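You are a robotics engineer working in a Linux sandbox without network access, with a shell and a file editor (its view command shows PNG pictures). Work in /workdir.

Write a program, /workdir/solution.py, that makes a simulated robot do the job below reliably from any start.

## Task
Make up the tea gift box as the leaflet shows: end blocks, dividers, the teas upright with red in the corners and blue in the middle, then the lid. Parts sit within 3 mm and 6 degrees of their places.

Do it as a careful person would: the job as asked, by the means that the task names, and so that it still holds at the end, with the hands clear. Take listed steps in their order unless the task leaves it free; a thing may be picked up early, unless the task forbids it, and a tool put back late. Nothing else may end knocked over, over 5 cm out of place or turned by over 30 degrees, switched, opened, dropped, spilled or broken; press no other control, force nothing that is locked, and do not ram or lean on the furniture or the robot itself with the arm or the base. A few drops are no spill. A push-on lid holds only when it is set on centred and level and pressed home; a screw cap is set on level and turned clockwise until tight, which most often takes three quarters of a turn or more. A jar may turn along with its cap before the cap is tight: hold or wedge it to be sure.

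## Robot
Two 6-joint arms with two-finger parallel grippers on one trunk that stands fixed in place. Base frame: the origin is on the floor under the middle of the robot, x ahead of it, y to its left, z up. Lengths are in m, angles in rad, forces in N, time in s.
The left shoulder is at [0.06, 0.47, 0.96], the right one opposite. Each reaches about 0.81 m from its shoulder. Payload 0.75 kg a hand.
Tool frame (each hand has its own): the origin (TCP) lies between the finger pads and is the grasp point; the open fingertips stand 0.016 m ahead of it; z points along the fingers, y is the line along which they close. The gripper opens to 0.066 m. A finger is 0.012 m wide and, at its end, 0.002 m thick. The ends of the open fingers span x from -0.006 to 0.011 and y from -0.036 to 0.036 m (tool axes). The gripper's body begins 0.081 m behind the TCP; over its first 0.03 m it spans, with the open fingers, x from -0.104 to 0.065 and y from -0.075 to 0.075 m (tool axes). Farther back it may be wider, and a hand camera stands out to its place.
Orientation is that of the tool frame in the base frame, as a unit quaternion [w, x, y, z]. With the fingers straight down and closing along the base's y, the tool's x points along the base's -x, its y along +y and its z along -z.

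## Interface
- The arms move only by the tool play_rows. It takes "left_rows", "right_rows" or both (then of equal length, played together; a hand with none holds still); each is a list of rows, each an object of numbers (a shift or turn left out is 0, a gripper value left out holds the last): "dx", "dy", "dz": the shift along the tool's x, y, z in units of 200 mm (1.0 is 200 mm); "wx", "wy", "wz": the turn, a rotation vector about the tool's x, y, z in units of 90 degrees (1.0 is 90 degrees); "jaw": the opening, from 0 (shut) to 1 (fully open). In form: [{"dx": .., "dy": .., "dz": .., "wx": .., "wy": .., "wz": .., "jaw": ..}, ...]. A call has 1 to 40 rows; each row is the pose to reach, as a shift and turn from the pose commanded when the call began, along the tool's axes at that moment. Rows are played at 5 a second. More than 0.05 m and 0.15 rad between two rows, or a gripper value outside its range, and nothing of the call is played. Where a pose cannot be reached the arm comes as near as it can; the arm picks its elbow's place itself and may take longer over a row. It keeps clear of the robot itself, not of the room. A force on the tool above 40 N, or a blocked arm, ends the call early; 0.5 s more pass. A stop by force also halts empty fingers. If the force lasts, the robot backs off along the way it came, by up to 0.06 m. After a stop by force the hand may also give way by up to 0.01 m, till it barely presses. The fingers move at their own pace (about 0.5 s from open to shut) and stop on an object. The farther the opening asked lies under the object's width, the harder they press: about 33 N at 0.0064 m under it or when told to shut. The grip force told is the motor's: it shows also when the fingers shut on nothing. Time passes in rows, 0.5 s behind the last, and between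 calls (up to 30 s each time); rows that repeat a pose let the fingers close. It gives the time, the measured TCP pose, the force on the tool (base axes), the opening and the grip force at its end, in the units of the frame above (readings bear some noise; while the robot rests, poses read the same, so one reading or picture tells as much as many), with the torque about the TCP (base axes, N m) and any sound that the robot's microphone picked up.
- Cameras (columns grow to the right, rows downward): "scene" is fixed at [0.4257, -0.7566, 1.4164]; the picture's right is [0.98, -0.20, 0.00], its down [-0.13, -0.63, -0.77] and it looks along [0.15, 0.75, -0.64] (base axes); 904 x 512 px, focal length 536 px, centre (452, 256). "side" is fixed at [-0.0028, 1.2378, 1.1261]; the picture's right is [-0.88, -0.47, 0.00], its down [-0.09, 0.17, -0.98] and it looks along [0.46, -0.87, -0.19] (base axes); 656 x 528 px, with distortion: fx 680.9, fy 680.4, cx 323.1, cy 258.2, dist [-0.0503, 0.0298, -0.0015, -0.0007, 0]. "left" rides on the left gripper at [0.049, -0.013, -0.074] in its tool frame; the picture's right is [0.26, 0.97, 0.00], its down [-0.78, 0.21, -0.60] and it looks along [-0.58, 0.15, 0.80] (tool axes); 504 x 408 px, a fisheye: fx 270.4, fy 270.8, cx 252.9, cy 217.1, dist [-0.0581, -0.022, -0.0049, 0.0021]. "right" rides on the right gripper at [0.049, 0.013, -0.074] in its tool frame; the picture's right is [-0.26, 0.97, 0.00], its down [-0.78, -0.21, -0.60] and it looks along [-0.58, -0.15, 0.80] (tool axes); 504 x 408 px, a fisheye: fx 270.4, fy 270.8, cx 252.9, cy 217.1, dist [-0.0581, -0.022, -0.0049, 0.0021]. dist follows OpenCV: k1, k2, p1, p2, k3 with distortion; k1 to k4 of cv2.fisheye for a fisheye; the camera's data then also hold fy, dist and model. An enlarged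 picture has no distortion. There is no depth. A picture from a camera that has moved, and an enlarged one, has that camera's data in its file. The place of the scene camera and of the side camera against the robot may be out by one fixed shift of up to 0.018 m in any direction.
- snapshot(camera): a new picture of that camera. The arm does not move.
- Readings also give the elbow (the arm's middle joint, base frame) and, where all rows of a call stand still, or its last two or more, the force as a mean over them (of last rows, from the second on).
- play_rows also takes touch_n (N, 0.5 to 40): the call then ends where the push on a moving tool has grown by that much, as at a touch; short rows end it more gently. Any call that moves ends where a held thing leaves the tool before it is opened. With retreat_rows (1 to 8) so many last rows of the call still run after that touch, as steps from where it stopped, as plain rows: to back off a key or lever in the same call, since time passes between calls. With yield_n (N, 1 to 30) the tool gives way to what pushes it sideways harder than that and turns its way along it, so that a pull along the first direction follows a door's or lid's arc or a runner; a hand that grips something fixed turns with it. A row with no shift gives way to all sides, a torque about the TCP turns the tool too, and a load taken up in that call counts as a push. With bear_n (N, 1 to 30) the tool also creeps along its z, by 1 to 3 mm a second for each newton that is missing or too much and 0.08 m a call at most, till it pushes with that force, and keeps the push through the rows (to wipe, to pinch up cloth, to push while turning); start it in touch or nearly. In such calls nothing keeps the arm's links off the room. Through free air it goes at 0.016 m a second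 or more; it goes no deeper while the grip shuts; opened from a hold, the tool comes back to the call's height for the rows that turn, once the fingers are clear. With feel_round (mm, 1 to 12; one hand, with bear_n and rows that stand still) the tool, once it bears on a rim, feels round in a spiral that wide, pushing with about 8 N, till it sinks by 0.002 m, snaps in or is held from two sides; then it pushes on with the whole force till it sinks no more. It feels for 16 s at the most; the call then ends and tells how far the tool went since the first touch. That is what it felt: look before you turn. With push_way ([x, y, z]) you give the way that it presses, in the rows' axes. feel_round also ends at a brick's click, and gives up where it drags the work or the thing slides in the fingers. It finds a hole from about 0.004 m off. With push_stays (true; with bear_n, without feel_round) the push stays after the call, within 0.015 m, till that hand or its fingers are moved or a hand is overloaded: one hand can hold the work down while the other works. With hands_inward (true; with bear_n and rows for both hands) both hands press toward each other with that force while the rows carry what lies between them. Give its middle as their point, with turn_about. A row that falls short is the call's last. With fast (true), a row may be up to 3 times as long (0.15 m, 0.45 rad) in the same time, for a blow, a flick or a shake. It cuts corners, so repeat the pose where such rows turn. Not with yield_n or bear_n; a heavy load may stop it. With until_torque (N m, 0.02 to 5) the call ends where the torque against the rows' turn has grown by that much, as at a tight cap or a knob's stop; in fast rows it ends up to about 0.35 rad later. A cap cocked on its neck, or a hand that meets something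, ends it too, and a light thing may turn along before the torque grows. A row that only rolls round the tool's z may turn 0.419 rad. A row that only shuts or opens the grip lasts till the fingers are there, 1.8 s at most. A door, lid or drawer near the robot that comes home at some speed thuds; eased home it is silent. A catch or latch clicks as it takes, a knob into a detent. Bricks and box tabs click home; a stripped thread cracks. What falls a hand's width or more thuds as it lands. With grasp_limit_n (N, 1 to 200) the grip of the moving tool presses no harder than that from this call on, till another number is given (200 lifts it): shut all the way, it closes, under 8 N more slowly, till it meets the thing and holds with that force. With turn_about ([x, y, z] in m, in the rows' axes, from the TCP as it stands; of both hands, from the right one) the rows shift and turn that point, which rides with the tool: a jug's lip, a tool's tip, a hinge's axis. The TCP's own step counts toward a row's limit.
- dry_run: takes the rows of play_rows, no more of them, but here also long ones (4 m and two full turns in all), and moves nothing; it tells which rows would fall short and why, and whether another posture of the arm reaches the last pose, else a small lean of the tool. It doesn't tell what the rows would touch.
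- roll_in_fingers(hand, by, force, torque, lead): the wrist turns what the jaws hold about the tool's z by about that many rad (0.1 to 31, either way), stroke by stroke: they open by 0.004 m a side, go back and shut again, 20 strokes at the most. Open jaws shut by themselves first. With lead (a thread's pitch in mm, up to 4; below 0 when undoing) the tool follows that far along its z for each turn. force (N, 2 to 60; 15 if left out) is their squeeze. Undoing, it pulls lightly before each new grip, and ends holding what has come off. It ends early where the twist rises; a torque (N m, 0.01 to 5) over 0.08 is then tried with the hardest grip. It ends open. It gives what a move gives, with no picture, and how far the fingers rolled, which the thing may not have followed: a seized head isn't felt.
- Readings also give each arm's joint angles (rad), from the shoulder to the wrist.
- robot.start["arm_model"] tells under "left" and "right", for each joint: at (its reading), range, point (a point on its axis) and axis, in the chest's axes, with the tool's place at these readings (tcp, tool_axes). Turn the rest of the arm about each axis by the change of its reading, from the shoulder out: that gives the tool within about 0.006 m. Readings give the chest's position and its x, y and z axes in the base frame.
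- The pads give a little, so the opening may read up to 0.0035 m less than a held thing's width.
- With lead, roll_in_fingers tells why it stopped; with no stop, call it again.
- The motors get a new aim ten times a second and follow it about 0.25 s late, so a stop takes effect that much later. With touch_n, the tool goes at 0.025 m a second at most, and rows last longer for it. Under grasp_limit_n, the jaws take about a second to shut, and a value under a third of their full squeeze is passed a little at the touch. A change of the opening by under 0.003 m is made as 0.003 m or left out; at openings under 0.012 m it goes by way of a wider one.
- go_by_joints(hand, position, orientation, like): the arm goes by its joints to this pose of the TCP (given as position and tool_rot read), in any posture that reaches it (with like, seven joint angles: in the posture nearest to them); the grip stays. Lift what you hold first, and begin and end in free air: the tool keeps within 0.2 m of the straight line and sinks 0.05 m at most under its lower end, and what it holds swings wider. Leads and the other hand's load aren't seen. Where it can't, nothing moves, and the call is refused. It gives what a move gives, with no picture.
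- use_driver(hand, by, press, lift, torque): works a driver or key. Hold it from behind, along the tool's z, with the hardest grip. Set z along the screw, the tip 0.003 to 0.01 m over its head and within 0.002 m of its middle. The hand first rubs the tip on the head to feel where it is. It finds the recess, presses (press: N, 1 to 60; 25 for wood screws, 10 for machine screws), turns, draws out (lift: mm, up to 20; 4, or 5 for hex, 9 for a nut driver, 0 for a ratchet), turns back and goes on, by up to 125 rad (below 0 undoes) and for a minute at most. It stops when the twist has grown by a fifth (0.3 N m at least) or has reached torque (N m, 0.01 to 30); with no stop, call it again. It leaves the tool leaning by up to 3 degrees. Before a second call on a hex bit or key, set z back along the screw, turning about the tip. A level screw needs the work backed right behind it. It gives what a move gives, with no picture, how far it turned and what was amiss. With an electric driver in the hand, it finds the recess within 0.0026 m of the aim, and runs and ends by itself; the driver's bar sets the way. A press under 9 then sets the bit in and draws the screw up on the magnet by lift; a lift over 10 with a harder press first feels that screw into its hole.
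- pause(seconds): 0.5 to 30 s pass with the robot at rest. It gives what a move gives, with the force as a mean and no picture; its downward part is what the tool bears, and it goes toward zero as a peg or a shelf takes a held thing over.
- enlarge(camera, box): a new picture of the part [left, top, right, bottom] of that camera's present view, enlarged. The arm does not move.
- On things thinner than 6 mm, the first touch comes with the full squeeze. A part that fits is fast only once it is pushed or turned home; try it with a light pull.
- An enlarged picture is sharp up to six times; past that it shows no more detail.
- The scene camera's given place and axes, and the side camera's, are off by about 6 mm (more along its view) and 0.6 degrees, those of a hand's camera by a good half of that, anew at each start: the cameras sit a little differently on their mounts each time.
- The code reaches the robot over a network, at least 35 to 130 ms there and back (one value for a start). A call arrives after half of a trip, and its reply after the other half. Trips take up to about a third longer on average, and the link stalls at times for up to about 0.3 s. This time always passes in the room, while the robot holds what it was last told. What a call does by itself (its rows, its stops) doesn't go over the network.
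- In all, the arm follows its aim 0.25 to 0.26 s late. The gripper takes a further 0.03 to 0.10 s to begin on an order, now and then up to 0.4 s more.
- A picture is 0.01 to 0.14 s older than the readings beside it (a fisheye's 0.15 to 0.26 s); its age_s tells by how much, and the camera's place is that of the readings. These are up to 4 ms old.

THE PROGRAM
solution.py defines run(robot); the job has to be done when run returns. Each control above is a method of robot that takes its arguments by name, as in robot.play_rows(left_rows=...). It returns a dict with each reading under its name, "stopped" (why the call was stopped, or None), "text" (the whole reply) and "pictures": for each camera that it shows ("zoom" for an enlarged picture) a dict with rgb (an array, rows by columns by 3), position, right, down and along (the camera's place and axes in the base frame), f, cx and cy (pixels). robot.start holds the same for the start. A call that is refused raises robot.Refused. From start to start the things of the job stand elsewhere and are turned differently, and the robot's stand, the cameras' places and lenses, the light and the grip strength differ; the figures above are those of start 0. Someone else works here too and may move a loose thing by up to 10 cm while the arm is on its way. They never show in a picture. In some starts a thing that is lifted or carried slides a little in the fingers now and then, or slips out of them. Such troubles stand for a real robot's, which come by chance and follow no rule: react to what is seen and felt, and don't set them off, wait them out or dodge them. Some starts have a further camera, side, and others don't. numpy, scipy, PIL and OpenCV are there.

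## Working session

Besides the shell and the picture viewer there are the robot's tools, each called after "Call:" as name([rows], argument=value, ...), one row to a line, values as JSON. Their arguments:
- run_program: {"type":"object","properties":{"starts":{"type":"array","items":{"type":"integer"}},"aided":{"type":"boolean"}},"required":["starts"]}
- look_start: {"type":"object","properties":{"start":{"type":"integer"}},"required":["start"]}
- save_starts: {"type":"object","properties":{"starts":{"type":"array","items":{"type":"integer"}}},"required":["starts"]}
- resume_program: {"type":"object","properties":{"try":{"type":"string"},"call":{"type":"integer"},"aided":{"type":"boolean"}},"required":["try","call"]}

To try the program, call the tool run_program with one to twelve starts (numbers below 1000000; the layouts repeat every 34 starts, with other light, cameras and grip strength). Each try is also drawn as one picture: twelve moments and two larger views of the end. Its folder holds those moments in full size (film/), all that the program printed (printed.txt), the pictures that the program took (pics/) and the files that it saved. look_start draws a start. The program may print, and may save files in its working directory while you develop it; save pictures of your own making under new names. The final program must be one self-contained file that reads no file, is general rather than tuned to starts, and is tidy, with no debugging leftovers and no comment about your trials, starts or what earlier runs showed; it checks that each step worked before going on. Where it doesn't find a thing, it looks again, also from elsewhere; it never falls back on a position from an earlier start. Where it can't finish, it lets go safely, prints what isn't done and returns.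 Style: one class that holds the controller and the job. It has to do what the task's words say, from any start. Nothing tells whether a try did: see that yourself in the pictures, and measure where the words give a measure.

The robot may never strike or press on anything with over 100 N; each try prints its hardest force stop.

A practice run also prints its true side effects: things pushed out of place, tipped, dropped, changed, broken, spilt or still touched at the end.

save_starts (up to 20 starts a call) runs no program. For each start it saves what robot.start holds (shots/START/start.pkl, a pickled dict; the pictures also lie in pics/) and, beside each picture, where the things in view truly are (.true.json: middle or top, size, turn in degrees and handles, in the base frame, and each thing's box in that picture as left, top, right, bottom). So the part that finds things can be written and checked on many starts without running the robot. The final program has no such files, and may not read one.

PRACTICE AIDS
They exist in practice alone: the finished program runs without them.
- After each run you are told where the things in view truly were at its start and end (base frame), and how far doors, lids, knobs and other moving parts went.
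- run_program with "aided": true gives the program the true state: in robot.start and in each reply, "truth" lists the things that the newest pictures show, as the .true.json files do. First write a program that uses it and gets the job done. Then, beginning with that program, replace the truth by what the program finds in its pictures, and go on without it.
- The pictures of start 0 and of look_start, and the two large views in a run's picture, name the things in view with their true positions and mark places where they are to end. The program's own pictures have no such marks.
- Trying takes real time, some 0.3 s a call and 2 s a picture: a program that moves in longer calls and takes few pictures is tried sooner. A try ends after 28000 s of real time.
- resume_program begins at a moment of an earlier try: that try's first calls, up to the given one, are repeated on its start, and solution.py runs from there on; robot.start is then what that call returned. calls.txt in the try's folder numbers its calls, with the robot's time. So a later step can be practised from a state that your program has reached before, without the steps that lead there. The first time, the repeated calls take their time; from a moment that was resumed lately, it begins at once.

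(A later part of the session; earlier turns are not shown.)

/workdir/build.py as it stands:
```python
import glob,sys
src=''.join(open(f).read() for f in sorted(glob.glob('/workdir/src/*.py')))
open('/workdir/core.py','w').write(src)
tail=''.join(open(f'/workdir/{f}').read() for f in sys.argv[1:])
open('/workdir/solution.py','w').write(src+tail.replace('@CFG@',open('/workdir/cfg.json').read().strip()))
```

```bash
cd /workdir && python build.py && wc solution.py && sed -n 1,780p solution.py
```

```text
  2025  13133 105611 solution.py
import itertools
import math
from types import SimpleNamespace as Bag

import cv2
import numpy as np
from scipy.linalg import block_diag
from scipy.spatial import ConvexHull
from scipy.spatial.transform import Rotation

MM = 1e-3
DEG = math.pi / 180


# ---------------------------------------------------------------- poses (4 x 4 matrices)

def pose(rotation=None, position=(0, 0, 0)):
    T = np.eye(4)
    if rotation is not None:
        T[:3, :3] = rotation
    T[:3, 3] = position
    return T


def shift(x=0.0, y=0.0, z=0.0):
    return pose(None, (x, y, z))


def inv(T):
    return pose(T[:3, :3].T, -T[:3, :3].T @ T[:3, 3])


def apply(T, points):
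    return np.asarray(points) @ T[:3, :3].T + T[:3, 3]


def rot(vector):
    return cv2.Rodrigues(np.asarray(vector, float))[0]


def rot_y(angle):
    c, s = math.cos(angle), math.sin(angle)
    return np.array([[c, 0, s], [0, 1, 0], [-s, 0, c]])


def rot_z(angle):
    c, s = math.cos(angle), math.sin(angle)
    return np.array([[c, -s, 0], [s, c, 0], [0, 0, 1]])


def rotvec(rotation):
    return Rotation.from_matrix(rotation).as_rotvec()


def twist(v):
    """The pose that shifts by v[:3] and turns by the rotation vector v[3:]."""
    return pose(rot(v[3:]), v[:3])


def untwist(T):
    return np.r_[T[:3, 3], rotvec(T[:3, :3])]


def adjoint(T):
    """Takes a small twist in T's own frame to the frame in which T is given."""
    A = np.zeros((6, 6))
    A[:3, :3] = A[3:, 3:] = T[:3, :3]
    A[:3, 3:] = np.cross(T[:3, 3], T[:3, :3].T).T
    return A


def flat(x, y, yaw, z=0.0):
    return pose(rot_z(yaw), (x, y, z))


def yaw_of(T):
    return math.atan2(T[1, 0] - T[0, 1], T[0, 0] + T[1, 1])


def wrap(angle, period=2 * math.pi):
    return (angle + period / 2) % period - period / 2


def lean_of(T):
    return math.acos(min(1.0, T[2, 2]))


def between(A, B, t):
    turn = rot(t * rotvec(A[:3, :3].T @ B[:3, :3]))
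    return pose(A[:3, :3] @ turn, A[:3, 3] + t * (B[:3, 3] - A[:3, 3]))


def gap(A, B):
    """Distance and angle between two poses."""
    return np.linalg.norm(A[:3, 3] - B[:3, 3]), np.linalg.norm(rotvec(A[:3, :3].T @ B[:3, :3]))


# ---------------------------------------------------------------- an arm, seen from its shoulder
# Joints: waist, shoulder, elbow, forearm roll, wrist pitch, wrist roll.

UPPER_ARM, BEND, FOREARM, WRIST = math.hypot(0.3, 0.06), math.atan2(0.06, 0.3), 0.3, 0.1997
JOINT_LOW = np.array([-2.0, -1.2, 0.55, -1.5, 0.2, -2.95])
JOINT_HIGH = np.array([2.0, 1.15, 2.7, 1.5, 2.1, 2.95])
JOINT_SLACK = np.array([0.1, 0.1, 0.2, 0.2, 0.1, 0.12])     # what plans leave for corrections
PINCH = shift(4 * MM, 0, 16 * MM)           # the middle between the fingertips, in the tool's frame
JAW_SPAN = 66 * MM


def arm_pose(q):
    """The tool's pose at these joint angles, and its twist for a turn of each joint."""
    waist = rot_z(q[0])
    fore = waist @ rot_y(q[1] + q[2])
    rolled = fore @ rot_z(q[3])
    R = rolled @ rot_y(q[4]) @ rot_z(q[5])
    elbow = waist @ rot_y(q[1] + BEND)[:, 2] * UPPER_ARM
    wrist = elbow + fore[:, 2] * FOREARM
    tool = wrist + R[:, 2] * WRIST
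    axes = np.array([waist[:, 2], waist[:, 1], waist[:, 1], fore[:, 2], rolled[:, 1], R[:, 2]])
    levers = tool - np.array([np.zeros(3), np.zeros(3), elbow, wrist, wrist, wrist])
    return pose(R, tool), np.hstack([np.cross(axes, levers) @ R, axes @ R]).T


def arm_joints(T):
    """The joint angles for one tool pose or an array of them; beyond reach the arm is straight."""
    x, y, z = np.moveaxis(T[..., :3, 3] - T[..., :3, 2] * WRIST, -1, 0)
    waist, out = np.arctan2(y, x), np.hypot(x, y)
    cosine = np.clip((out ** 2 + z ** 2 - UPPER_ARM ** 2 - FOREARM ** 2) / (2 * UPPER_ARM * FOREARM), -1, 1)
    elbow = np.arccos(cosine)
    upper = np.arctan2(out, z) - np.arctan2(FOREARM * np.sin(elbow), UPPER_ARM + FOREARM * cosine)
    ca, sa, cf, sf = (f(a)[..., None] for a in (waist, upper + elbow) for f in (np.cos, np.sin))
    radial = ca * T[..., 0, :3] + sa * T[..., 1, :3]
    across = ca * T[..., 1, :3] - sa * T[..., 0, :3]
    under, ahead = cf * radial - sf * T[..., 2, :3], sf * radial + cf * T[..., 2, :3]
    return np.stack([waist, upper - BEND, elbow + BEND, np.arctan2(across[..., 2], under[..., 2]),
                     np.arccos(np.clip(ahead[..., 2], -1, 1)), np.arctan2(ahead[..., 1], -ahead[..., 0])], -1)


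def usual_lag(q):
    """How far the joints come to rest from their aims, when they were rising and when falling."""
    reach = UPPER_ARM * math.sin(q[1] + BEND) + FOREARM * math.sin(q[1] + q[2])
    return np.array([[-3, 5, 1, -3.5, -5, -2.5], [3, 70 * reach, 17, 3.5, 5, 2.5]]) * 1e-3


def pointing(yaw, tilt=0.0, lean=0.0):
    """A tool that points down, tilted toward yaw about the line of its jaws and leaning along it."""
    return pose(rot_z(yaw) @ rot((lean, 0, 0)) @ rot_y(math.pi - tilt))


# ---------------------------------------------------------------- shapes of the parts
# A shape is a set of convex solids, for occlusion, and of the edges that a camera sees.
# Its origin is in the middle of its foot. Measures are in millimetres until shape() is done.

NONE, GREEN, RED, YELLOW, BLUE, DARK, WHITE, WOOD, HAND = range(9)
TIPPED = pose(rot_y(math.pi / 2), (-26.5 * MM, 0, 20.5 * MM))      # a tea's pose as it lies with its top toward x


def extrude(outline, axis, low, high):
    """Corners and edges of a flat outline drawn out along an axis."""
    a, b = (np.insert(np.array(outline, float), axis, level, axis=1) for level in (low, high))
    edges = np.concatenate([np.stack([a, np.roll(a, 1, 0)], 1), np.stack([b, np.roll(b, 1, 0)], 1),
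                            np.stack([a, b], 1)])
    return np.vstack([a, b]), edges


def rectangle(x, y):
    return [(-x, -y), (x, -y), (x, y), (-x, y)]


def circle(radius, count=24):
    angles = np.arange(count) * 2 * math.pi / count
    return radius * np.c_[np.cos(angles), np.sin(angles)]


def cuboid(xs, ys, zs):
    return np.array([(x, y, z) for x in xs for y in ys for z in zs], float)


def shape(solids, edges=(), drums=(), top=None, repeats=2):
    """solids: (corners, colour); edges: arrays of end points; drums: (radius, low, high).

    top is the height at which it is known by its outline; it looks the same `repeats` times a turn.
    """
    planes = []
    for corners, _ in solids:
        faces = ConvexHull(corners * MM).equations
        planes.append(faces[np.unique(np.round(faces, 6) + 0.0, axis=0, return_index=True)[1]])
    corners = np.vstack([c for c, _ in solids]) * MM
    low, high = corners.min(0), corners.max(0)
    return Bag(planes=np.vstack(planes), starts=np.cumsum([0] + [len(p) for p in planes[:-1]]),
               colours=np.array([c for _, c in solids]), low=low, high=high, repeats=repeats,
               middle=(low + high) / 2, radius=np.linalg.norm(high - low) / 2,
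               edges=np.concatenate(edges) * MM if len(edges) else np.zeros((0, 2, 3)),
               drums=np.array(drums).reshape(-1, 3) * MM, top=high[2] if top is None else top * MM,
               solids=solids, upright=None)


def box_shape(x=88.5, y=72.5, height=40.0, wall=2.5, floor=4.0):
    solids = []
    for s in (-1, 1):
        solids += [(cuboid((-x, x), (s * y, s * (y - wall)), (0, height)), GREEN),
                   (cuboid((s * x, s * (x - wall)), (-y, y), (0, height)), GREEN)]
    solids.append((cuboid((-x + wall, x - wall), (-y + wall, y - wall), (0, floor)), WHITE))
    return shape(solids, [extrude(rectangle(x, y), 2, 0, height)[1],
                          extrude(rectangle(x - wall, y - wall), 2, floor, height)[1]])


def block_shape(x=8.0, y=68.5, height=56.0, at=23.5, groove=1.9, depth=5.7):
    """The grooves are in the face at +x."""
    outline = [(-x, y), (-x, -y), (x, -y)]
    for c in (-at, at):
        outline += [(x, c - groove), (x - depth, c - groove), (x - depth, c + groove), (x, c + groove)]
    solids = [(cuboid((-x, x - depth), (-y, y), (0, height)), DARK)]
    solids += [(cuboid((x - depth, x), ys, (0, height)), DARK)
               for ys in ((-y, -at - groove), (groove - at, at - groove), (at + groove, y))]
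    return shape(solids, [extrude(outline + [(x, y)], 2, 0, height)[1]], repeats=1)


def divider_shape(x, slots_up, colour, y=1.6, height=36.0, at=23.5, slot=1.8, bevel=2.0):
    """It runs along x; two slots reach half way in from the top or from the bottom."""
    def place(points):
        return [(a, b if slots_up else height - b) for a, b in points]

    half, solids = height / 2, []
    outline = [(x - bevel, height), (x, height - bevel), (x, bevel), (x - bevel, 0),
               (bevel - x, 0), (-x, bevel), (-x, height - bevel), (bevel - x, height)]
    solids.append(place([(x, half), (x, bevel), (x - bevel, 0), (bevel - x, 0), (-x, bevel), (-x, half)]))
    for c in (-at, at):
        outline += [(c - slot - bevel, height), (c - slot, height - bevel), (c - slot, half),
                    (c + slot, half), (c + slot, height - bevel), (c + slot + bevel, height)]
    for a, b in ((-x, -at - slot), (slot - at, at - slot), (at + slot, x)):
        solids.append(place([(a, half), (a, height - bevel), (a + bevel, height),
                             (b - bevel, height), (b, height - bevel), (b, half)]))
    solids = [(extrude(s, 1, -y, y)[0], colour) for s in solids]
    if not slots_up:
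        solids.append((cuboid((bevel - x, x - bevel), (-y, y), (height, height + 0.05)), WHITE))
    return shape(solids, [extrude(place(outline), 1, -y, y)[1]])


def carton_shape(colour, half=20.5, height=53.0, inset=0.35):
    """Its edges are rounded, so they are seen a little inside its measures."""
    corners, edges = extrude(rectangle(half - inset, half - inset), 2, inset, height - inset)
    return shape([(corners, colour)], [edges], repeats=4)


def tube_shape(radius=20.5, height=52.5):
    return shape([(extrude(circle(radius), 2, 0, height)[0], YELLOW)], drums=[(radius, 0, height)], repeats=16)


def lying_shape(form):
    """A tea on its side; a tube's outline is then at half its height."""
    solids = [(apply(TIPPED, corners * MM) / MM, colour) for corners, colour in form.solids]
    lying = shape(solids, top=20.5 if len(form.drums) else None, repeats=1)
    lying.upright = form
    return lying


def lid_shape(x=92.2, y=76.0, height=36.0, knob=12.0, top=58.0):
    """The gold border and ring that are printed on it are thin layers."""
    corners, edges = extrude(rectangle(x, y), 2, 0, height)
    borders, radii = [rectangle(84.3, 68.2), rectangle(83.0, 66.9)], (30.5, 28.4)
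    layers = [(extrude(outline, 2, height - 1, height + 0.02 * (k + 1))[0], (YELLOW, GREEN)[k % 2])
              for k, outline in enumerate(borders + [circle(radius) for radius in radii])]
    return shape([(corners, GREEN), (extrude(circle(knob, 16), 2, height, top)[0], WOOD)] + layers,
                 [edges] + [extrude(outline, 2, height, height)[1][:4] for outline in borders],
                 [(radius, height, height) for radius in radii], top=height)


def rack_shape(dividers=(), x=85.0, y=62.5, height=18.0):
    """dividers: (shape, offset from the rack's origin) of those that are to count as part of it."""
    corners, edges = extrude(rectangle(x, y), 2, 0, height)
    solids = [(corners, WOOD)] + [(c + at / MM, colour) for form, at in dividers for c, colour in form.solids]
    return shape(solids, [edges] + [(form.edges + at) / MM for form, at in dividers], repeats=1)


def leaflet_shape(y=213.0, height=266.0, back=154.0):
    """Its origin is in the middle of its front foot."""
    corners, _ = extrude([(0, 0), (back, height), (back + 3, height), (back + 3, 0)], 1, -y, y)
    front = corners[[0, 1, 5, 4]]
    return shape([(corners, WHITE)], [np.stack([front, np.roll(front, 1, 0)], 1)], top=0.0, repeats=1)


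def fingers_shape(opening, colour=HAND):
    """Both fingers, in the frame of the pinch. They are wedges that meet at their tips."""
    solids, edges = [], []
    for side in (-1, 1):
        def level(h, xs, outer):
            return [(x, side * (opening / MM / 2 + y), -h) for x in xs for y in (0.098 * h, outer)]

        tip, knee, waist = (level(h, (-5.1 - 0.357 * h, 5.1 + 0.194 * h), 1.25 + 0.452 * h) for h in (0, 46, 54))
        root = waist + level(66, (-28, 26), 31) + level(76, (-28, 27), 31) + level(97, (-20, 20), 31)
        solids += [(np.array(tip + waist), colour), (np.array(root), colour)]
        edges += list(zip(tip, knee)) + [(tip[0], tip[2]), (tip[2], tip[3])]
    return shape(solids, [np.array(edges)])


def hiding_shape(*spans):
    """A rough shape that only serves to tell what the robot hides."""
    return shape([(cuboid(*span), HAND) for span in spans])


GRIPPER = hiding_shape(((-24, 24), (-78, 78), (-78, -115)), ((-108, 72), (-32, 32), (-62, -125)),
                       ((-38, 38), (-42, 42), (-100, -225)))
LINK = hiding_shape(((-45, 45), (-45, 45), (-30, 330)))
SHAPES = {'box': box_shape(), 'lid': lid_shape(), 'rack': rack_shape(), 'leaflet': leaflet_shape(),
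          'block': block_shape(), 'long': divider_shape(74.0, True, WHITE),
          'cross': divider_shape(68.5, False, WOOD), 'red': carton_shape(RED), 'blue': carton_shape(BLUE),
          'yellow': tube_shape()}
RACK_PLACES = [(kind, np.array([0, (k - 1.5) * 32, 10]) * MM) for k, kind in enumerate(['long', 'cross'] * 2)]
FULL_RACK = rack_shape([(SHAPES[kind], at) for kind, at in RACK_PLACES])


# ---------------------------------------------------------------- seeing shapes in a picture
# An item is a pair: a shape and its pose in the camera's frame.

BENCH_TINT = np.array([1.08, 1.0, 0.78])    # pictures are balanced so that the bench has this colour


def ramp(value, low, high):
    return np.clip((value - low) / (high - low), 0, 1)


def colour_maps(rgb):
    """How much each pixel looks like each colour of the parts, from 0 to 1; NONE is the bench."""
    r, g, b = cv2.split(cv2.GaussianBlur(rgb, (0, 0), 0.8))
    total = r + g + b + 40
    warm = (r - b) / (r + b + 30)
    yellowish = (g - b) / (g + b + 30)
    reddish = (r - g) / (r + g + 30)
    maps = np.zeros((HAND + 1,) + r.shape, np.float32)
    maps[GREEN] = ramp(-reddish, 0.02, 0.08) * ramp(yellowish, -0.04, -0.01)
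    maps[RED] = ramp((r - 2 * g + b) / total, 0.04, 0.12) * ramp(reddish, 0.06, 0.13)
    maps[YELLOW] = ramp(yellowish, 0.18, 0.3) * ramp(reddish, 0.25, 0.17)
    maps[BLUE] = ramp(-yellowish, 0.025, 0.08) * ramp(-warm, 0.07, 0.14)
    plain = 1 - maps[GREEN:BLUE + 1].max(0)
    maps[DARK] = ramp(total, 420, 300) * ramp(warm, 0.11, 0.05) * plain
    maps[WHITE] = ramp(total, 280, 400) * ramp(warm, 0.13, 0.07) * plain
    maps[WOOD] = ramp(warm, 0.17, 0.27) * ramp(reddish, 0.03, 0.08) * (1 - maps[RED])
    maps[NONE] = plain * (1 - maps[DARK])
    return maps


def camera_pose(picture):
    u, _, vt = np.linalg.svd(np.column_stack([picture['right'], picture['down'], picture['along']]))
    return pose(u @ vt, picture['position'])


def view_of(picture, gains):
    """glare is where the red of a picture is at its limit, burnt where all three colours are."""
< truncated lines 350-518 >
            printed = 1.8 if each in (RED, BLUE) else 1.0
            likeness = np.maximum(printed * view.maps[each], 0.5 * (view.glare if each == YELLOW else view.burnt))
        agrees.append(lookup(likeness, pixels[(owner == 0) & (colour == each)]))
    return float(np.concatenate(agrees).mean()) if agrees else 0.0


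def match(view, item, others, spread, rng):
    """Fits an item to the picture, within a spread (the covariance of its twist) of where it is.

    Gives its pose, the information and the pull of the edges on its twist there, and the share of
    its edges and colour that the picture bears out; None if too little of it is in view.
    """
    form, start = item
    values, vectors = np.linalg.eigh(spread)
    root, z = vectors * np.sqrt(np.maximum(values, 1e-14)), np.zeros(6)
    for blur in (None, 2.2, 1.3, 1.0):
        T = start @ twist(root @ z)
        samples = visible_edges(view, (form, T), others)
        if len(samples.edge) < 14:
            return None
        rates = samples.rates @ root
        if blur is None:
            z = search_edges(view, samples, rates, rng)
            continue
        offsets, merit = edge_candidates(view, samples, int(2 + 2 * blur))
        step = np.zeros(6)
        for _ in range(4):
            near = merit * np.exp(-0.5 * ((offsets - (rates @ step)[:, None]) / blur) ** 2)
            total = near.sum(1)
            wanted, sure = (near * offsets).sum(1) / (total + 1e-9), total / (total + 0.1)
            bias = 0.25 ** 2 + (0.12 * MM * samples.scale) ** 2
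            weight = sure / ((0.6 * blur) ** 2 + np.bincount(samples.edge, sure)[samples.edge] * bias)
            step = np.linalg.solve(rates.T @ (rates * weight[:, None]) + np.eye(6), rates.T @ (weight * wanted) - z)
        z = z + step
    borne, plain = np.minimum(total / 0.25, 1), samples.outline | (samples.colours[:, 0] != samples.colours[:, 1])
    legible = 1 - 0.95 * lookup(view.burnt, samples.pixel) * (1 - borne)
    return Bag(form=form, pose=T, information=samples.rates.T @ (samples.rates * weight[:, None]),
               pull=samples.rates.T @ (weight * wanted), samples=samples, borne=borne,
               share=samples.share * legible.mean(),
               support=float(np.average(borne, weights=(0.4 + 1.6 * plain) * legible)),
               cover=colour_cover(view, (form, T), others, samples))


def bench_grid(step, z=0.0):
    x, y = np.meshgrid(np.arange(0.16, 0.96, step), np.arange(-0.8, 0.72, step), indexing='ij')
    return np.dstack([x, y, np.full(x.shape, z)])


def outline_hits(view, camera, form, others, count):
    """Poses on the bench at which the picture, laid flat at the shape's top, shows its outline."""
    step = (2.5 if form.radius < 0.1 else 4) * MM
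    grid = bench_grid(step, form.top)
    points = apply(inv(camera), grid)
    seen = inside(view, project(view, points), 3) & (points[..., 2] > 0.03)
    if seen.sum() < 100:
        return []
    rows, columns = np.flatnonzero(seen.any(1)), np.flatnonzero(seen.any(0))
    crop = np.s_[rows[0]:rows[-1] + 1, columns[0]:columns[-1] + 1]
    grid, points, seen = grid[crop], points[crop], seen[crop]
    seen[seen] = cast(others, points[seen] / points[seen][:, 2:])[0] > points[seen][:, 2]
    seen = cv2.erode(seen.astype(np.float32), np.ones((3, 3)))
    pixels = project(view, points)
    levels = lookup(view.levels, pixels)
    gx, gy = (cv2.Sobel(levels, -1, dx, 1 - dx) * seen[..., None] for dx in (0, 1))
    energy, *field = (cv2.GaussianBlur(part.sum(2), (0, 0), 0.9)
                      for part in (gx * gx + gy * gy, gy * gy - gx * gx, -2 * gx * gy))
    field = [part / (energy + 12) for part in field]
    colour = cv2.GaussianBlur(lookup(view.maps[form.colours[0]], pixels) * seen, (0, 0), 1.0)
    outline, tangents, _ = edge_points(form, np.array([0, 0, 1e3]), step / 2)
    level = (np.abs(outline[:, 2] - form.top) < 1e-4) & (np.abs(tangents[:, 2]) < 0.1)
    outline, angles = outline[level], np.arctan2(tangents[level, 1], tangents[level, 0])
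    half = int(np.linalg.norm(outline, axis=1).max() / step) + 2
    turns = max(1, round(2 * math.pi / max(form.repeats, 2) / (2.0 * step / form.radius)))
    best, best_yaw = np.zeros(seen.shape, np.float32), np.zeros(seen.shape)
    for yaw in np.arange(turns) * 2 * math.pi / max(form.repeats, 2) / turns:
        def mean_along(image, values):
            kernel = np.zeros((2 * half + 1,) * 2, np.float32)
            np.add.at(kernel, tuple(np.rint(outline @ rot_z(yaw).T / step + half).astype(int).T[:2]), values)
            return cv2.filter2D(image, -1, kernel / len(outline), borderType=cv2.BORDER_CONSTANT)

        edges = mean_along(field[0], np.cos(2 * (angles + yaw))) + mean_along(field[1], np.sin(2 * (angles + yaw)))
        score = np.maximum(edges, 0) * (0.1 + np.minimum(mean_along(colour, 1.0), 0.5))
        best_yaw[score > best] = yaw
        best = np.maximum(best, score)
    peaks = np.argwhere((best == cv2.dilate(best, np.ones((9, 9)))) & (best > 0.03))
    peaks = peaks[np.argsort(-best[tuple(peaks.T)])[:count]]
    return [flat(*grid[i, j, :2], best_yaw[i, j]) for i, j in peaks]


# ---------------------------------------------------------------- the job's places and grasps
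# The work frame is the base frame with its origin raised to the bench top.

BENCH_HEIGHT = 0.74                         # a first guess; the pictures measure it
FLOOR, PITCH = 4 * MM, 47 * MM              # the box's floor, and from cell to cell
CLEAR = 80 * MM                             # what is carried passes over everything at this height
STAND_FRONT = 0.24                          # the robot's own stand is higher than the parts
PICTURE = [110, 30, 400, 300]               # the part of a hand camera's view that is used
TALL_PICTURE = [130, 0, 380, 280]           # the same with a divider in the hand
TEAS, DIVIDERS = ('yellow', 'blue', 'red'), ('long', 'cross')
LYING = {kind: lying_shape(SHAPES[kind]) for kind in TEAS}
# Spots that stand out from what is a step to either side, and do not when the thing is turned round, in mm.
MARKS = {'block': (cuboid((4.2, 5.8), (-23.5, 23.5), (56,)), (0, 6.5, 0)),
         'rack': (cuboid((-23.5, 23.5), (-48, 16), (46,)), (6.5, 0, 0)),
         'yellow': (cuboid((11.4, 12.2, 13.0), (-3, 3), (41,)), (5, 0, 0)),
         **dict.fromkeys(('red', 'blue'), (cuboid((3, 6), range(-8, 9, 2), (41,)), (0, 4, 0)))}
COUNTS = {'box': 1, 'lid': 1, 'rack': 1, 'leaflet': 1, 'block': 2, 'red': 4, 'yellow': 4, 'blue': 1}
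SURVEYS = {'left': np.array([(0.42, 0.10), (0.62, 0.10), (0.63, 0.38), (0.40, 0.36)]),
           'right': np.array([(0.48, 0.03), (0.42, -0.14), (0.64, -0.12), (0.65, -0.42), (0.40, -0.40)])}
PLACES = (
    [('block', flat(-side * 77.3 * MM, 0, math.pi * (side < 0), FLOOR)) for side in (1, -1)]
    + [('long', flat(0, side * PITCH / 2, 0, FLOOR)) for side in (1, -1)]
    + [('cross', flat(side * PITCH / 2, 0, math.pi / 2, FLOOR)) for side in (1, -1)]
    + [('yellow', flat(i * PITCH, j * PITCH, 0, FLOOR)) for i, j in ((1, 0), (-1, 0), (0, 1), (0, -1))]
    + [('blue', flat(0, 0, 0, FLOOR))]
    + [('red', flat(i * PITCH, j * PITCH, 0, FLOOR)) for i in (1, -1) for j in (1, -1)]
    + [('lid', flat(0, 0, 0, 27 * MM))])
MIDDLE = 10                                 # once this place is filled, the teas hide the dividers
SEATED = (1.2, 1.2, 0.6, 0.6, 0.6, 1.2)     # the doubt of a part's pose in its place
PHASES = (('block',), ('long',), ('cross',), TEAS + ('lid',))
UNREACHABLE = 60.0                          # a cost from which on a way of holding is ruled out
EXTRA_MOVE = 3.5                            # the cost of setting a part down on the way, or of a drag


def hand_points(opening):
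    """Points on the outside of the fingers, the gripper's body and its cameras, in the tool's frame."""
    points = [(4 + x, side * (opening / MM / 2 + 1.25 + 0.452 * h), 16 - h) for side in (-1, 1)
              for h in (0, 5, 10, 16, 24, 36, 50, 66) for x in (-5.1 - 0.357 * h, 0, 5.1 + 0.194 * h)]
    for xs, ys, zs in (((-20, 20), (-75, 75), (-81,)), ((35, 67), (-28, 0, 28), (-68, -95)),
                       ((-104, -70), (-25, 25), (-81, -120)), ((-40, 40), (-40, 40), (-190,))):
        points += list(cuboid(xs, ys, zs))
    return np.array(points) * MM


def carry_points(poses, points):
    """The points at each of an array of poses."""
    return np.swapaxes(poses[..., :3, :3] @ points.T + poses[..., :3, 3:], -1, -2)


def grip(width, opening, force, top, depth, yaws, tilts, weight, leans=(0,), offsets=(0,)):
    """How a part is held, in millimetres, newtons and degrees; weight is how much exactness it needs.

    The tool's poses are in the part's frame. Leaning and off-centre ones only serve to move it about the
    bench; held are the poses once the part has turned square to the fingers, and ends how it is set down.
    """
    def tools(ways):
        return np.array([flat(0, 0, yaw * DEG, (top - depth) * MM) @ shift(offset * MM)
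                         @ pointing(0, tilt * DEG, lean * DEG) @ inv(PINCH) for yaw, tilt, lean, offset in ways])

    ways = np.array(list(itertools.product(yaws, tilts, leans, offsets)), float)
    _, tilt, lean, offset = ways.T
    return Bag(width=width * MM, opening=opening * MM, force=force, weight=weight, tools=tools(ways),
               held=tools(ways * (1, 1, 0, 1)), ends=np.tile(np.eye(4), (len(ways), 1, 1)),
               plain=(lean == 0) & (offset == 0) & (tilt < 45),
               cost=((tilt - 3) / 22) ** 2 + (tilt < 0) * 0.3 + (lean / 7) ** 2 + np.abs(offset) / 25)


def lying_grip():
    """A lying tea is held from over its top end and stood up, or else laid down where that can be done."""
    lying = grip(41, 62, 10, 41, 24, (0, 180), (-48, -41, -34, -17, 0, 17, 34, 41, 48), 1.4, (0, -18, 18))
    tools, held = shift(10 * MM) @ lying.tools, shift(10 * MM) @ lying.held
    stands = carry_points(inv(TIPPED) @ held, hand_points(lying.opening))[..., 2].min(1) > 10 * MM
    ways = np.r_[np.flatnonzero(stands), np.arange(len(tools))]
    laid = np.arange(len(ways)) >= stands.sum()
    vars(lying).update(tools=tools[ways], held=held[ways], plain=laid & (stands & lying.plain)[ways],
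                       ends=np.where(laid[:, None, None], np.eye(4), inv(TIPPED)),
                       cost=lying.cost[ways] + laid * 3 * EXTRA_MOVE)
    return lying


def grip_of(thing):
    return GRIPS['lying' if thing.form.upright else thing.kind]


def gate(level, play, search=(0, 0), aside=0.0, pitch=0.0, sway=0.0):
    """A rim or a gap that a part has to pass on its way in, in millimetres and degrees.

    level is the height of the middle of its foot there, play how far off it may be along its own axes, and
    search how far apart further tries are along the box's. It is held aside along its length and pitched,
    with one end or the other leading, and the wrist sways it about to feel for the gap.
    """
    return Bag(level=level * MM, play=np.array(play) * MM, search=np.array(search) * MM, sway=sway * DEG,
               offsets=[pose(rot_y(end * pitch * DEG), (end * aside * MM, 0, 0)) for end in (1, -1)])


TILTS = (-20, -10, 0, 7, 14, 21, 28)
FAR_TILTS = TILTS + (35, 42, 49, 56)
GRIPS = {'block': grip(16, 36, 26, 56, 12, (90, -90), FAR_TILTS, 1.2, (0, -15, 15, -28, 28, -39, 39), (0, -30, -52)),
         'long': grip(3, 16, 30, 36, 11, (0,), TILTS, 2.0),
         'cross': grip(3, 16, 30, 36, 10, (0,), TILTS, 1.4),
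         'red': grip(41, 62, 10, 52.5, 10, (0,), FAR_TILTS, 1.4, (0, -18, 18, -28, 28), (0, -9)),
         'yellow': grip(41, 62, 10, 52.5, 10, (0,), FAR_TILTS, 1.4),
         'lid': grip(22, 50, 30, 58, 12, range(0, 180, 20), TILTS + (35,), 1.5)}
GRIPS.update(blue=GRIPS['red'], lying=lying_grip())
GATES = {'block': [gate(40, (4, 3, 3), (2, 2))],
         'long': [gate(67.2, (1.2, 1.0, 2), (1.0, 0.5), pitch=-5, sway=2.2),
                  gate(54.3, (4, 4, 7), (0.8, 0.3), aside=-1.5, pitch=-5, sway=2.2)],
         'cross': [gate(40, (0.9, 0.9, 2), (0.6, 1.1)), gate(22, (2.5, 1.0, 3), (2.4, 0))],
         **dict.fromkeys(TEAS, [gate(60, (1.5, 1.5, 3), (-1.5, 0.5)), gate(40, (0.8, 0.8, 2.5), (1.3, 1.5))])}
PROBE_DEPTH = 5.5 * MM
PROBES = ((0, 0), (1, 1), (1, -1), (-1, 1), (-1, -1), (0, 0))
BLOCK_ENTRY, BLOCK_SLANTS = shift(34 * MM), np.array([flat(36 * MM, 0, turn * DEG) for turn in (24, -24)])
WALL_PINCHES = np.array([shift(x * MM, y * MM, 28 * MM) @ pointing(yaw * DEG + turn, tilt * DEG) @ inv(PINCH)
                         for along in (-47, 0, 47) for side in (1, -1)
                         for x, y, yaw in ((along, side * 71.2, 0), (side * 87.2, along * 0.8, 90))
                         for turn in (0, math.pi) for tilt in (0, 12, 24, 34)])
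WALL_COSTS = 8 * (1 + WALL_PINCHES[:, 2, 2])
SIDE_PINCHES = WALL_PINCHES[np.abs(WALL_PINCHES[:, 1, 1]) > 0.9]    # these stay free once the blocks are in
WALL_OPENING = 22 * MM


def symmetries(form):
    return np.array([flat(0, 0, 2 * math.pi * k / form.repeats) for k in range(form.repeats)])


def turned_like(T, wanted, repeats):
    """Of the poses in which a shape looks as at T, the one whose yaw is nearest to the wanted one's."""
    apart = yaw_of(wanted) - yaw_of(T)
    return T @ flat(0, 0, apart - wrap(apart, 2 * math.pi / repeats))


def corners_of(form):
    return cuboid(*zip(form.low, form.high))


def footprint(form):
    """Points at most 25 mm apart over the rectangle that a shape covers."""
    xs, ys = (np.linspace(low, high, int((high - low) / 0.025) + 2) for low, high in zip(form.low[:2], form.high))
    return cuboid(xs, ys, (0,))


def distance_to(form, T, points):
    """About how far points are from a shape at pose T; below zero they are in it."""
    local = apply(inv(T), points)
    apart = np.maximum(form.low - local, local - form.high).max(-1)
    near = apart < 30 * MM
    heights = local[near] @ form.planes[:, :3].T + form.planes[:, 3]
    apart[near] = np.maximum.reduceat(heights, form.starts, axis=1).min(1) if near.any() else 0
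    return apart


def flat_distance(form, poses, points):
    """How far the nearest of some points is from a shape's footprint, at each of an array of poses."""
    local = (points[:, :2] - poses[..., None, :2, 3]) @ poses[..., :2, :2]
    beyond = np.maximum(form.low[:2] - local, local - form.high[:2])
    return (np.linalg.norm(np.maximum(beyond, 0), axis=-1) + np.minimum(beyond.max(-1), 0)).min(-1)


def lifted(poses, height):
    poses = poses.copy()
    poses[..., 2, 3] += height
    return poses


Setback = RuntimeWarning                    # a step went wrong, and the job goes on from what is seen


class TeaBoxJob:
    """Makes up the tea gift box, and holds the controller that it is done with.

    All that is known of the arms' errors and of the things' places is kept in one Kalman filter. Its
    nodes are poses on a parent (the stand, an arm's link, a hand, the box); the hands' cameras feed it.
    """
```

```bash
cd /workdir && sed -n 308,482p solution.py
```

```text
RACK_PLACES = [(kind, np.array([0, (k - 1.5) * 32, 10]) * MM) for k, kind in enumerate(['long', 'cross'] * 2)]
FULL_RACK = rack_shape([(SHAPES[kind], at) for kind, at in RACK_PLACES])


# ---------------------------------------------------------------- seeing shapes in a picture
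# An item is a pair: a shape and its pose in the camera's frame.

BENCH_TINT = np.array([1.08, 1.0, 0.78])    # pictures are balanced so that the bench has this colour


def ramp(value, low, high):
    return np.clip((value - low) / (high - low), 0, 1)


def colour_maps(rgb):
    """How much each pixel looks like each colour of the parts, from 0 to 1; NONE is the bench."""
    r, g, b = cv2.split(cv2.GaussianBlur(rgb, (0, 0), 0.8))
    total = r + g + b + 40
    warm = (r - b) / (r + b + 30)
    yellowish = (g - b) / (g + b + 30)
    reddish = (r - g) / (r + g + 30)
    maps = np.zeros((HAND + 1,) + r.shape, np.float32)
    maps[GREEN] = ramp(-reddish, 0.02, 0.08) * ramp(yellowish, -0.04, -0.01)
    maps[RED] = ramp((r - 2 * g + b) / total, 0.04, 0.12) * ramp(reddish, 0.06, 0.13)
    maps[YELLOW] = ramp(yellowish, 0.18, 0.3) * ramp(reddish, 0.25, 0.17)
    maps[BLUE] = ramp(-yellowish, 0.025, 0.08) * ramp(-warm, 0.07, 0.14)
    plain = 1 - maps[GREEN:BLUE + 1].max(0)
    maps[DARK] = ramp(total, 420, 300) * ramp(warm, 0.11, 0.05) * plain
    maps[WHITE] = ramp(total, 280, 400) * ramp(warm, 0.13, 0.07) * plain
    maps[WOOD] = ramp(warm, 0.17, 0.27) * ramp(reddish, 0.03, 0.08) * (1 - maps[RED])
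    maps[NONE] = plain * (1 - maps[DARK])
    return maps


def camera_pose(picture):
    u, _, vt = np.linalg.svd(np.column_stack([picture['right'], picture['down'], picture['along']]))
    return pose(u @ vt, picture['position'])


def view_of(picture, gains):
    """glare is where the red of a picture is at its limit, burnt where all three colours are."""
    raw = picture['rgb'].astype(np.float32)
    rgb = raw * np.float32(gains)
    return Bag(f=picture['f'], centre=np.array([picture['cx'], picture['cy']]) - 0.5,
               size=np.array(rgb.shape[1::-1]), maps=colour_maps(rgb),
               glare=ramp(raw[..., 0], 235, 250), burnt=ramp(cv2.blur(raw.min(2), (3, 3)), 236, 248),
               levels=cv2.GaussianBlur(np.sqrt(rgb + 10), (0, 0), 0.6))


def white_balance(pictures):
    """Gains that give the bench, which is the commonest warm colour in the pictures, its own tint."""
    pixels = np.vstack([picture['rgb'][::4, ::4].reshape(-1, 3) for picture in pictures]).astype(float)
    pixels = pixels[(pixels.max(1) < 235) & (pixels[:, 1] > 70) & (pixels[:, 0] > 1.1 * pixels[:, 2])]
    return BENCH_TINT / np.median(pixels / pixels[:, 1:2], axis=0)


def project(view, points):
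    return points[..., :2] / np.maximum(points[..., 2:], 0.005) * view.f + view.centre


def rays(view, pixels):
    return np.concatenate([(pixels - view.centre) / view.f, np.ones_like(pixels[..., :1])], -1)


def inside(view, pixels, margin=0):
    return ((pixels >= margin) & (pixels <= view.size - 1 - margin)).all(-1)


def lookup(image, pixels):
    """The image's values at pixels (an array of any shape by 2), interpolated."""
    count = pixels.size // 2
    grid = np.zeros((-(-max(count, 1) // 256) * 256, 2), np.float32)
    grid[:count] = pixels.reshape(-1, 2)
    values = cv2.remap(image, grid.reshape(-1, 256, 2), None, cv2.INTER_LINEAR)
    return values.reshape(len(grid), -1)[:count].reshape(pixels.shape[:-1] + image.shape[2:])


def cast(items, directions):
    """What rays from the camera meet first: its depth, the item's number and its colour."""
    depth = np.full(len(directions), np.inf)
    owner, colour = np.full(len(directions), -1), np.full(len(directions), NONE)
    units = directions / np.linalg.norm(directions, axis=1, keepdims=True)
    for index, (form, T) in enumerate(items):
        middle = apply(T, form.middle)
        outside = middle @ middle - form.radius ** 2
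        near = np.flatnonzero(units @ middle > math.sqrt(outside)) if outside > 0 else np.arange(len(units))
        if not len(near):
            continue
        normals = form.planes[:, :3] @ T[:3, :3].T
        along = (normals @ directions[near].T).astype(np.float32)
        along[along == 0] = 1e-9
        reach = (normals @ T[:3, 3] - form.planes[:, 3]).astype(np.float32)[:, None] / along
        enter = np.maximum.reduceat(np.where(along < 0, reach, 0), form.starts)
        leave = np.minimum.reduceat(np.where(along > 0, reach, np.inf), form.starts)
        enter[enter >= leave] = np.inf
        first = enter.min(0)
        wins = first < depth[near]
        hit = near[wins]
        depth[hit], owner[hit], colour[hit] = first[wins], index, form.colours[enter.argmin(0)[wins]]
    return depth, owner, colour


def edge_points(form, eye, step):
    """Points along a shape's edges as seen from eye, their tangents and their edges' numbers."""
    if form.upright:
        points, tangents, numbers = edge_points(form.upright, apply(inv(TIPPED), eye), step)
        return apply(TIPPED, points), tangents @ TIPPED[:3, :3].T, numbers
    edges, distance = [form.edges], math.hypot(eye[0], eye[1])
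    for radius, low, high in form.drums:
        if distance > radius:
            for angle in math.atan2(eye[1], eye[0]) + np.array([-1, 1]) * math.acos(radius / distance):
                edges.append([[(radius * math.cos(angle), radius * math.sin(angle), z) for z in (low, high)]])
    edges = np.concatenate(edges)
    spans = edges[:, 1] - edges[:, 0]
    lengths = np.linalg.norm(spans, axis=1)
    counts = np.round(lengths / step).astype(int)
    number = np.repeat(np.arange(len(edges)), counts)
    fraction = (np.arange(len(number)) - np.repeat(np.cumsum(counts) - counts, counts) + 0.5) / counts[number]
    points = [edges[number, 0] + spans[number] * fraction[:, None]]
    tangents, numbers = [spans[number] / lengths[number, None]], [number]
    for radius, low, high in form.drums:
        ring = circle(1.0, max(16, int(2 * math.pi * radius / step)))
        for j, z in enumerate(np.unique([low, high])):
            points.append(np.c_[ring * radius, np.full(len(ring), z)])
            tangents.append(np.c_[-ring[:, 1], ring[:, 0], np.zeros(len(ring))])
            numbers.append(len(edges) + 4 * j + np.arange(len(ring)) * 4 // len(ring))
    return np.vstack(points), np.vstack(tangents), np.concatenate(numbers)


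def visible_edges(view, item, others):
    """The points of an item's edges that the camera should see, and the colours on both sides of them."""
    form, T = item
    eye = inv(T)[:3, 3]
    step = min(5 * max(np.linalg.norm(eye - form.middle), 0.06) / view.f, max(form.radius / 20, 3 * MM))
    points, tangents, edge = edge_points(form, eye, step)
    points = apply(T, points)
    pixels = project(view, points)
    along = project(view, points + tangents @ T[:3, :3].T * 1e-4) - pixels
    length = np.linalg.norm(along, axis=1)
    keep = (points[:, 2] > 0.02) & inside(view, pixels, 5) & (length * points[:, 2] > 0.25e-4 * view.f)
    points, pixels, edge = points[keep], pixels[keep], edge[keep]
    normal = along[keep, ::-1] * (1, -1) / length[keep, None]
    probes = rays(view, np.vstack([pixels + offset * normal for offset in (0, -2.5, 2.5)]))
    depth, owner, colour = (found.reshape(3, -1) for found in cast([item] + others, probes))
    screened = (owner[1:] > 0) & (depth[1:] < points[:, 2] - 4 * MM)
    keep = (depth[0] > points[:, 2] - 0.4 * MM) & ~screened.any(0) & (colour != HAND).all(0)
    x, y, w = (points[keep, 0] / points[keep, 2], points[keep, 1] / points[keep, 2], 1 / points[keep, 2])
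    u, v = normal[keep].T
    rates = view.f * np.column_stack([u * w, v * w, -(u * x + v * y) * w, -u * x * y - v * (1 + y * y),
                                      u * (1 + x * x) + v * x * y, v * x - u * y])
    return Bag(edge=edge[keep], pixel=pixels[keep], normal=normal[keep], colours=colour[1:, keep].T,
               scale=view.f * w, rates=rates @ adjoint(T), outline=(owner[1, keep] == 0) != (owner[2, keep] == 0),
               share=keep.sum() * step / form.radius)


def edge_candidates(view, samples, reach):
    """For each sample the likeliest edges across it: their offsets in pixels and their merits."""
    offsets = np.arange(-reach - 3, reach + 4)
    line = samples.pixel[:, None] + offsets[None, :, None] * samples.normal[:, None]
    aside = (samples.normal[:, ::-1] * (1.5, -1.5))[:, None]
    profile = sum(lookup(view.levels, line + k * aside) for k in (-1, 0, 1)) / 3
    step = profile[:, 2:] - profile[:, :-2]
    grey = step.mean(2)
    strength = np.sqrt(grey ** 2 + 2 * ((step - grey[..., None]) ** 2).sum(2))
    left, peak, right = strength[:, 1:-3], strength[:, 2:-2], strength[:, 3:-1]
    exact = offsets[3:-3] + 0.5 * (left - right) / np.minimum(left - 2 * peak + right, -1e-6)
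    merit = peak ** 2 / (peak ** 2 + 0.35 ** 2) * ((peak > left) & (peak >= right) & (peak > 0.12))
    merit *= inside(view, line[:, 3:-3], 3)
    likeness = np.zeros(line.shape[:2], np.float32)
    for colour in np.unique(samples.colours[samples.colours != NONE]):
        sign = (samples.colours[:, 1] == colour).astype(int) - (samples.colours[:, 0] == colour)
        rows = np.flatnonzero(sign)
        likeness[rows] += sign[rows, None] * lookup(view.maps[colour], line[rows])
    merit *= np.clip(0.5 + 0.7 * (likeness[:, 5:-1] - likeness[:, 1:-5]), 0.1, 1)
    best = np.argsort(-merit, axis=1)[:, :3 + reach // 5]
```

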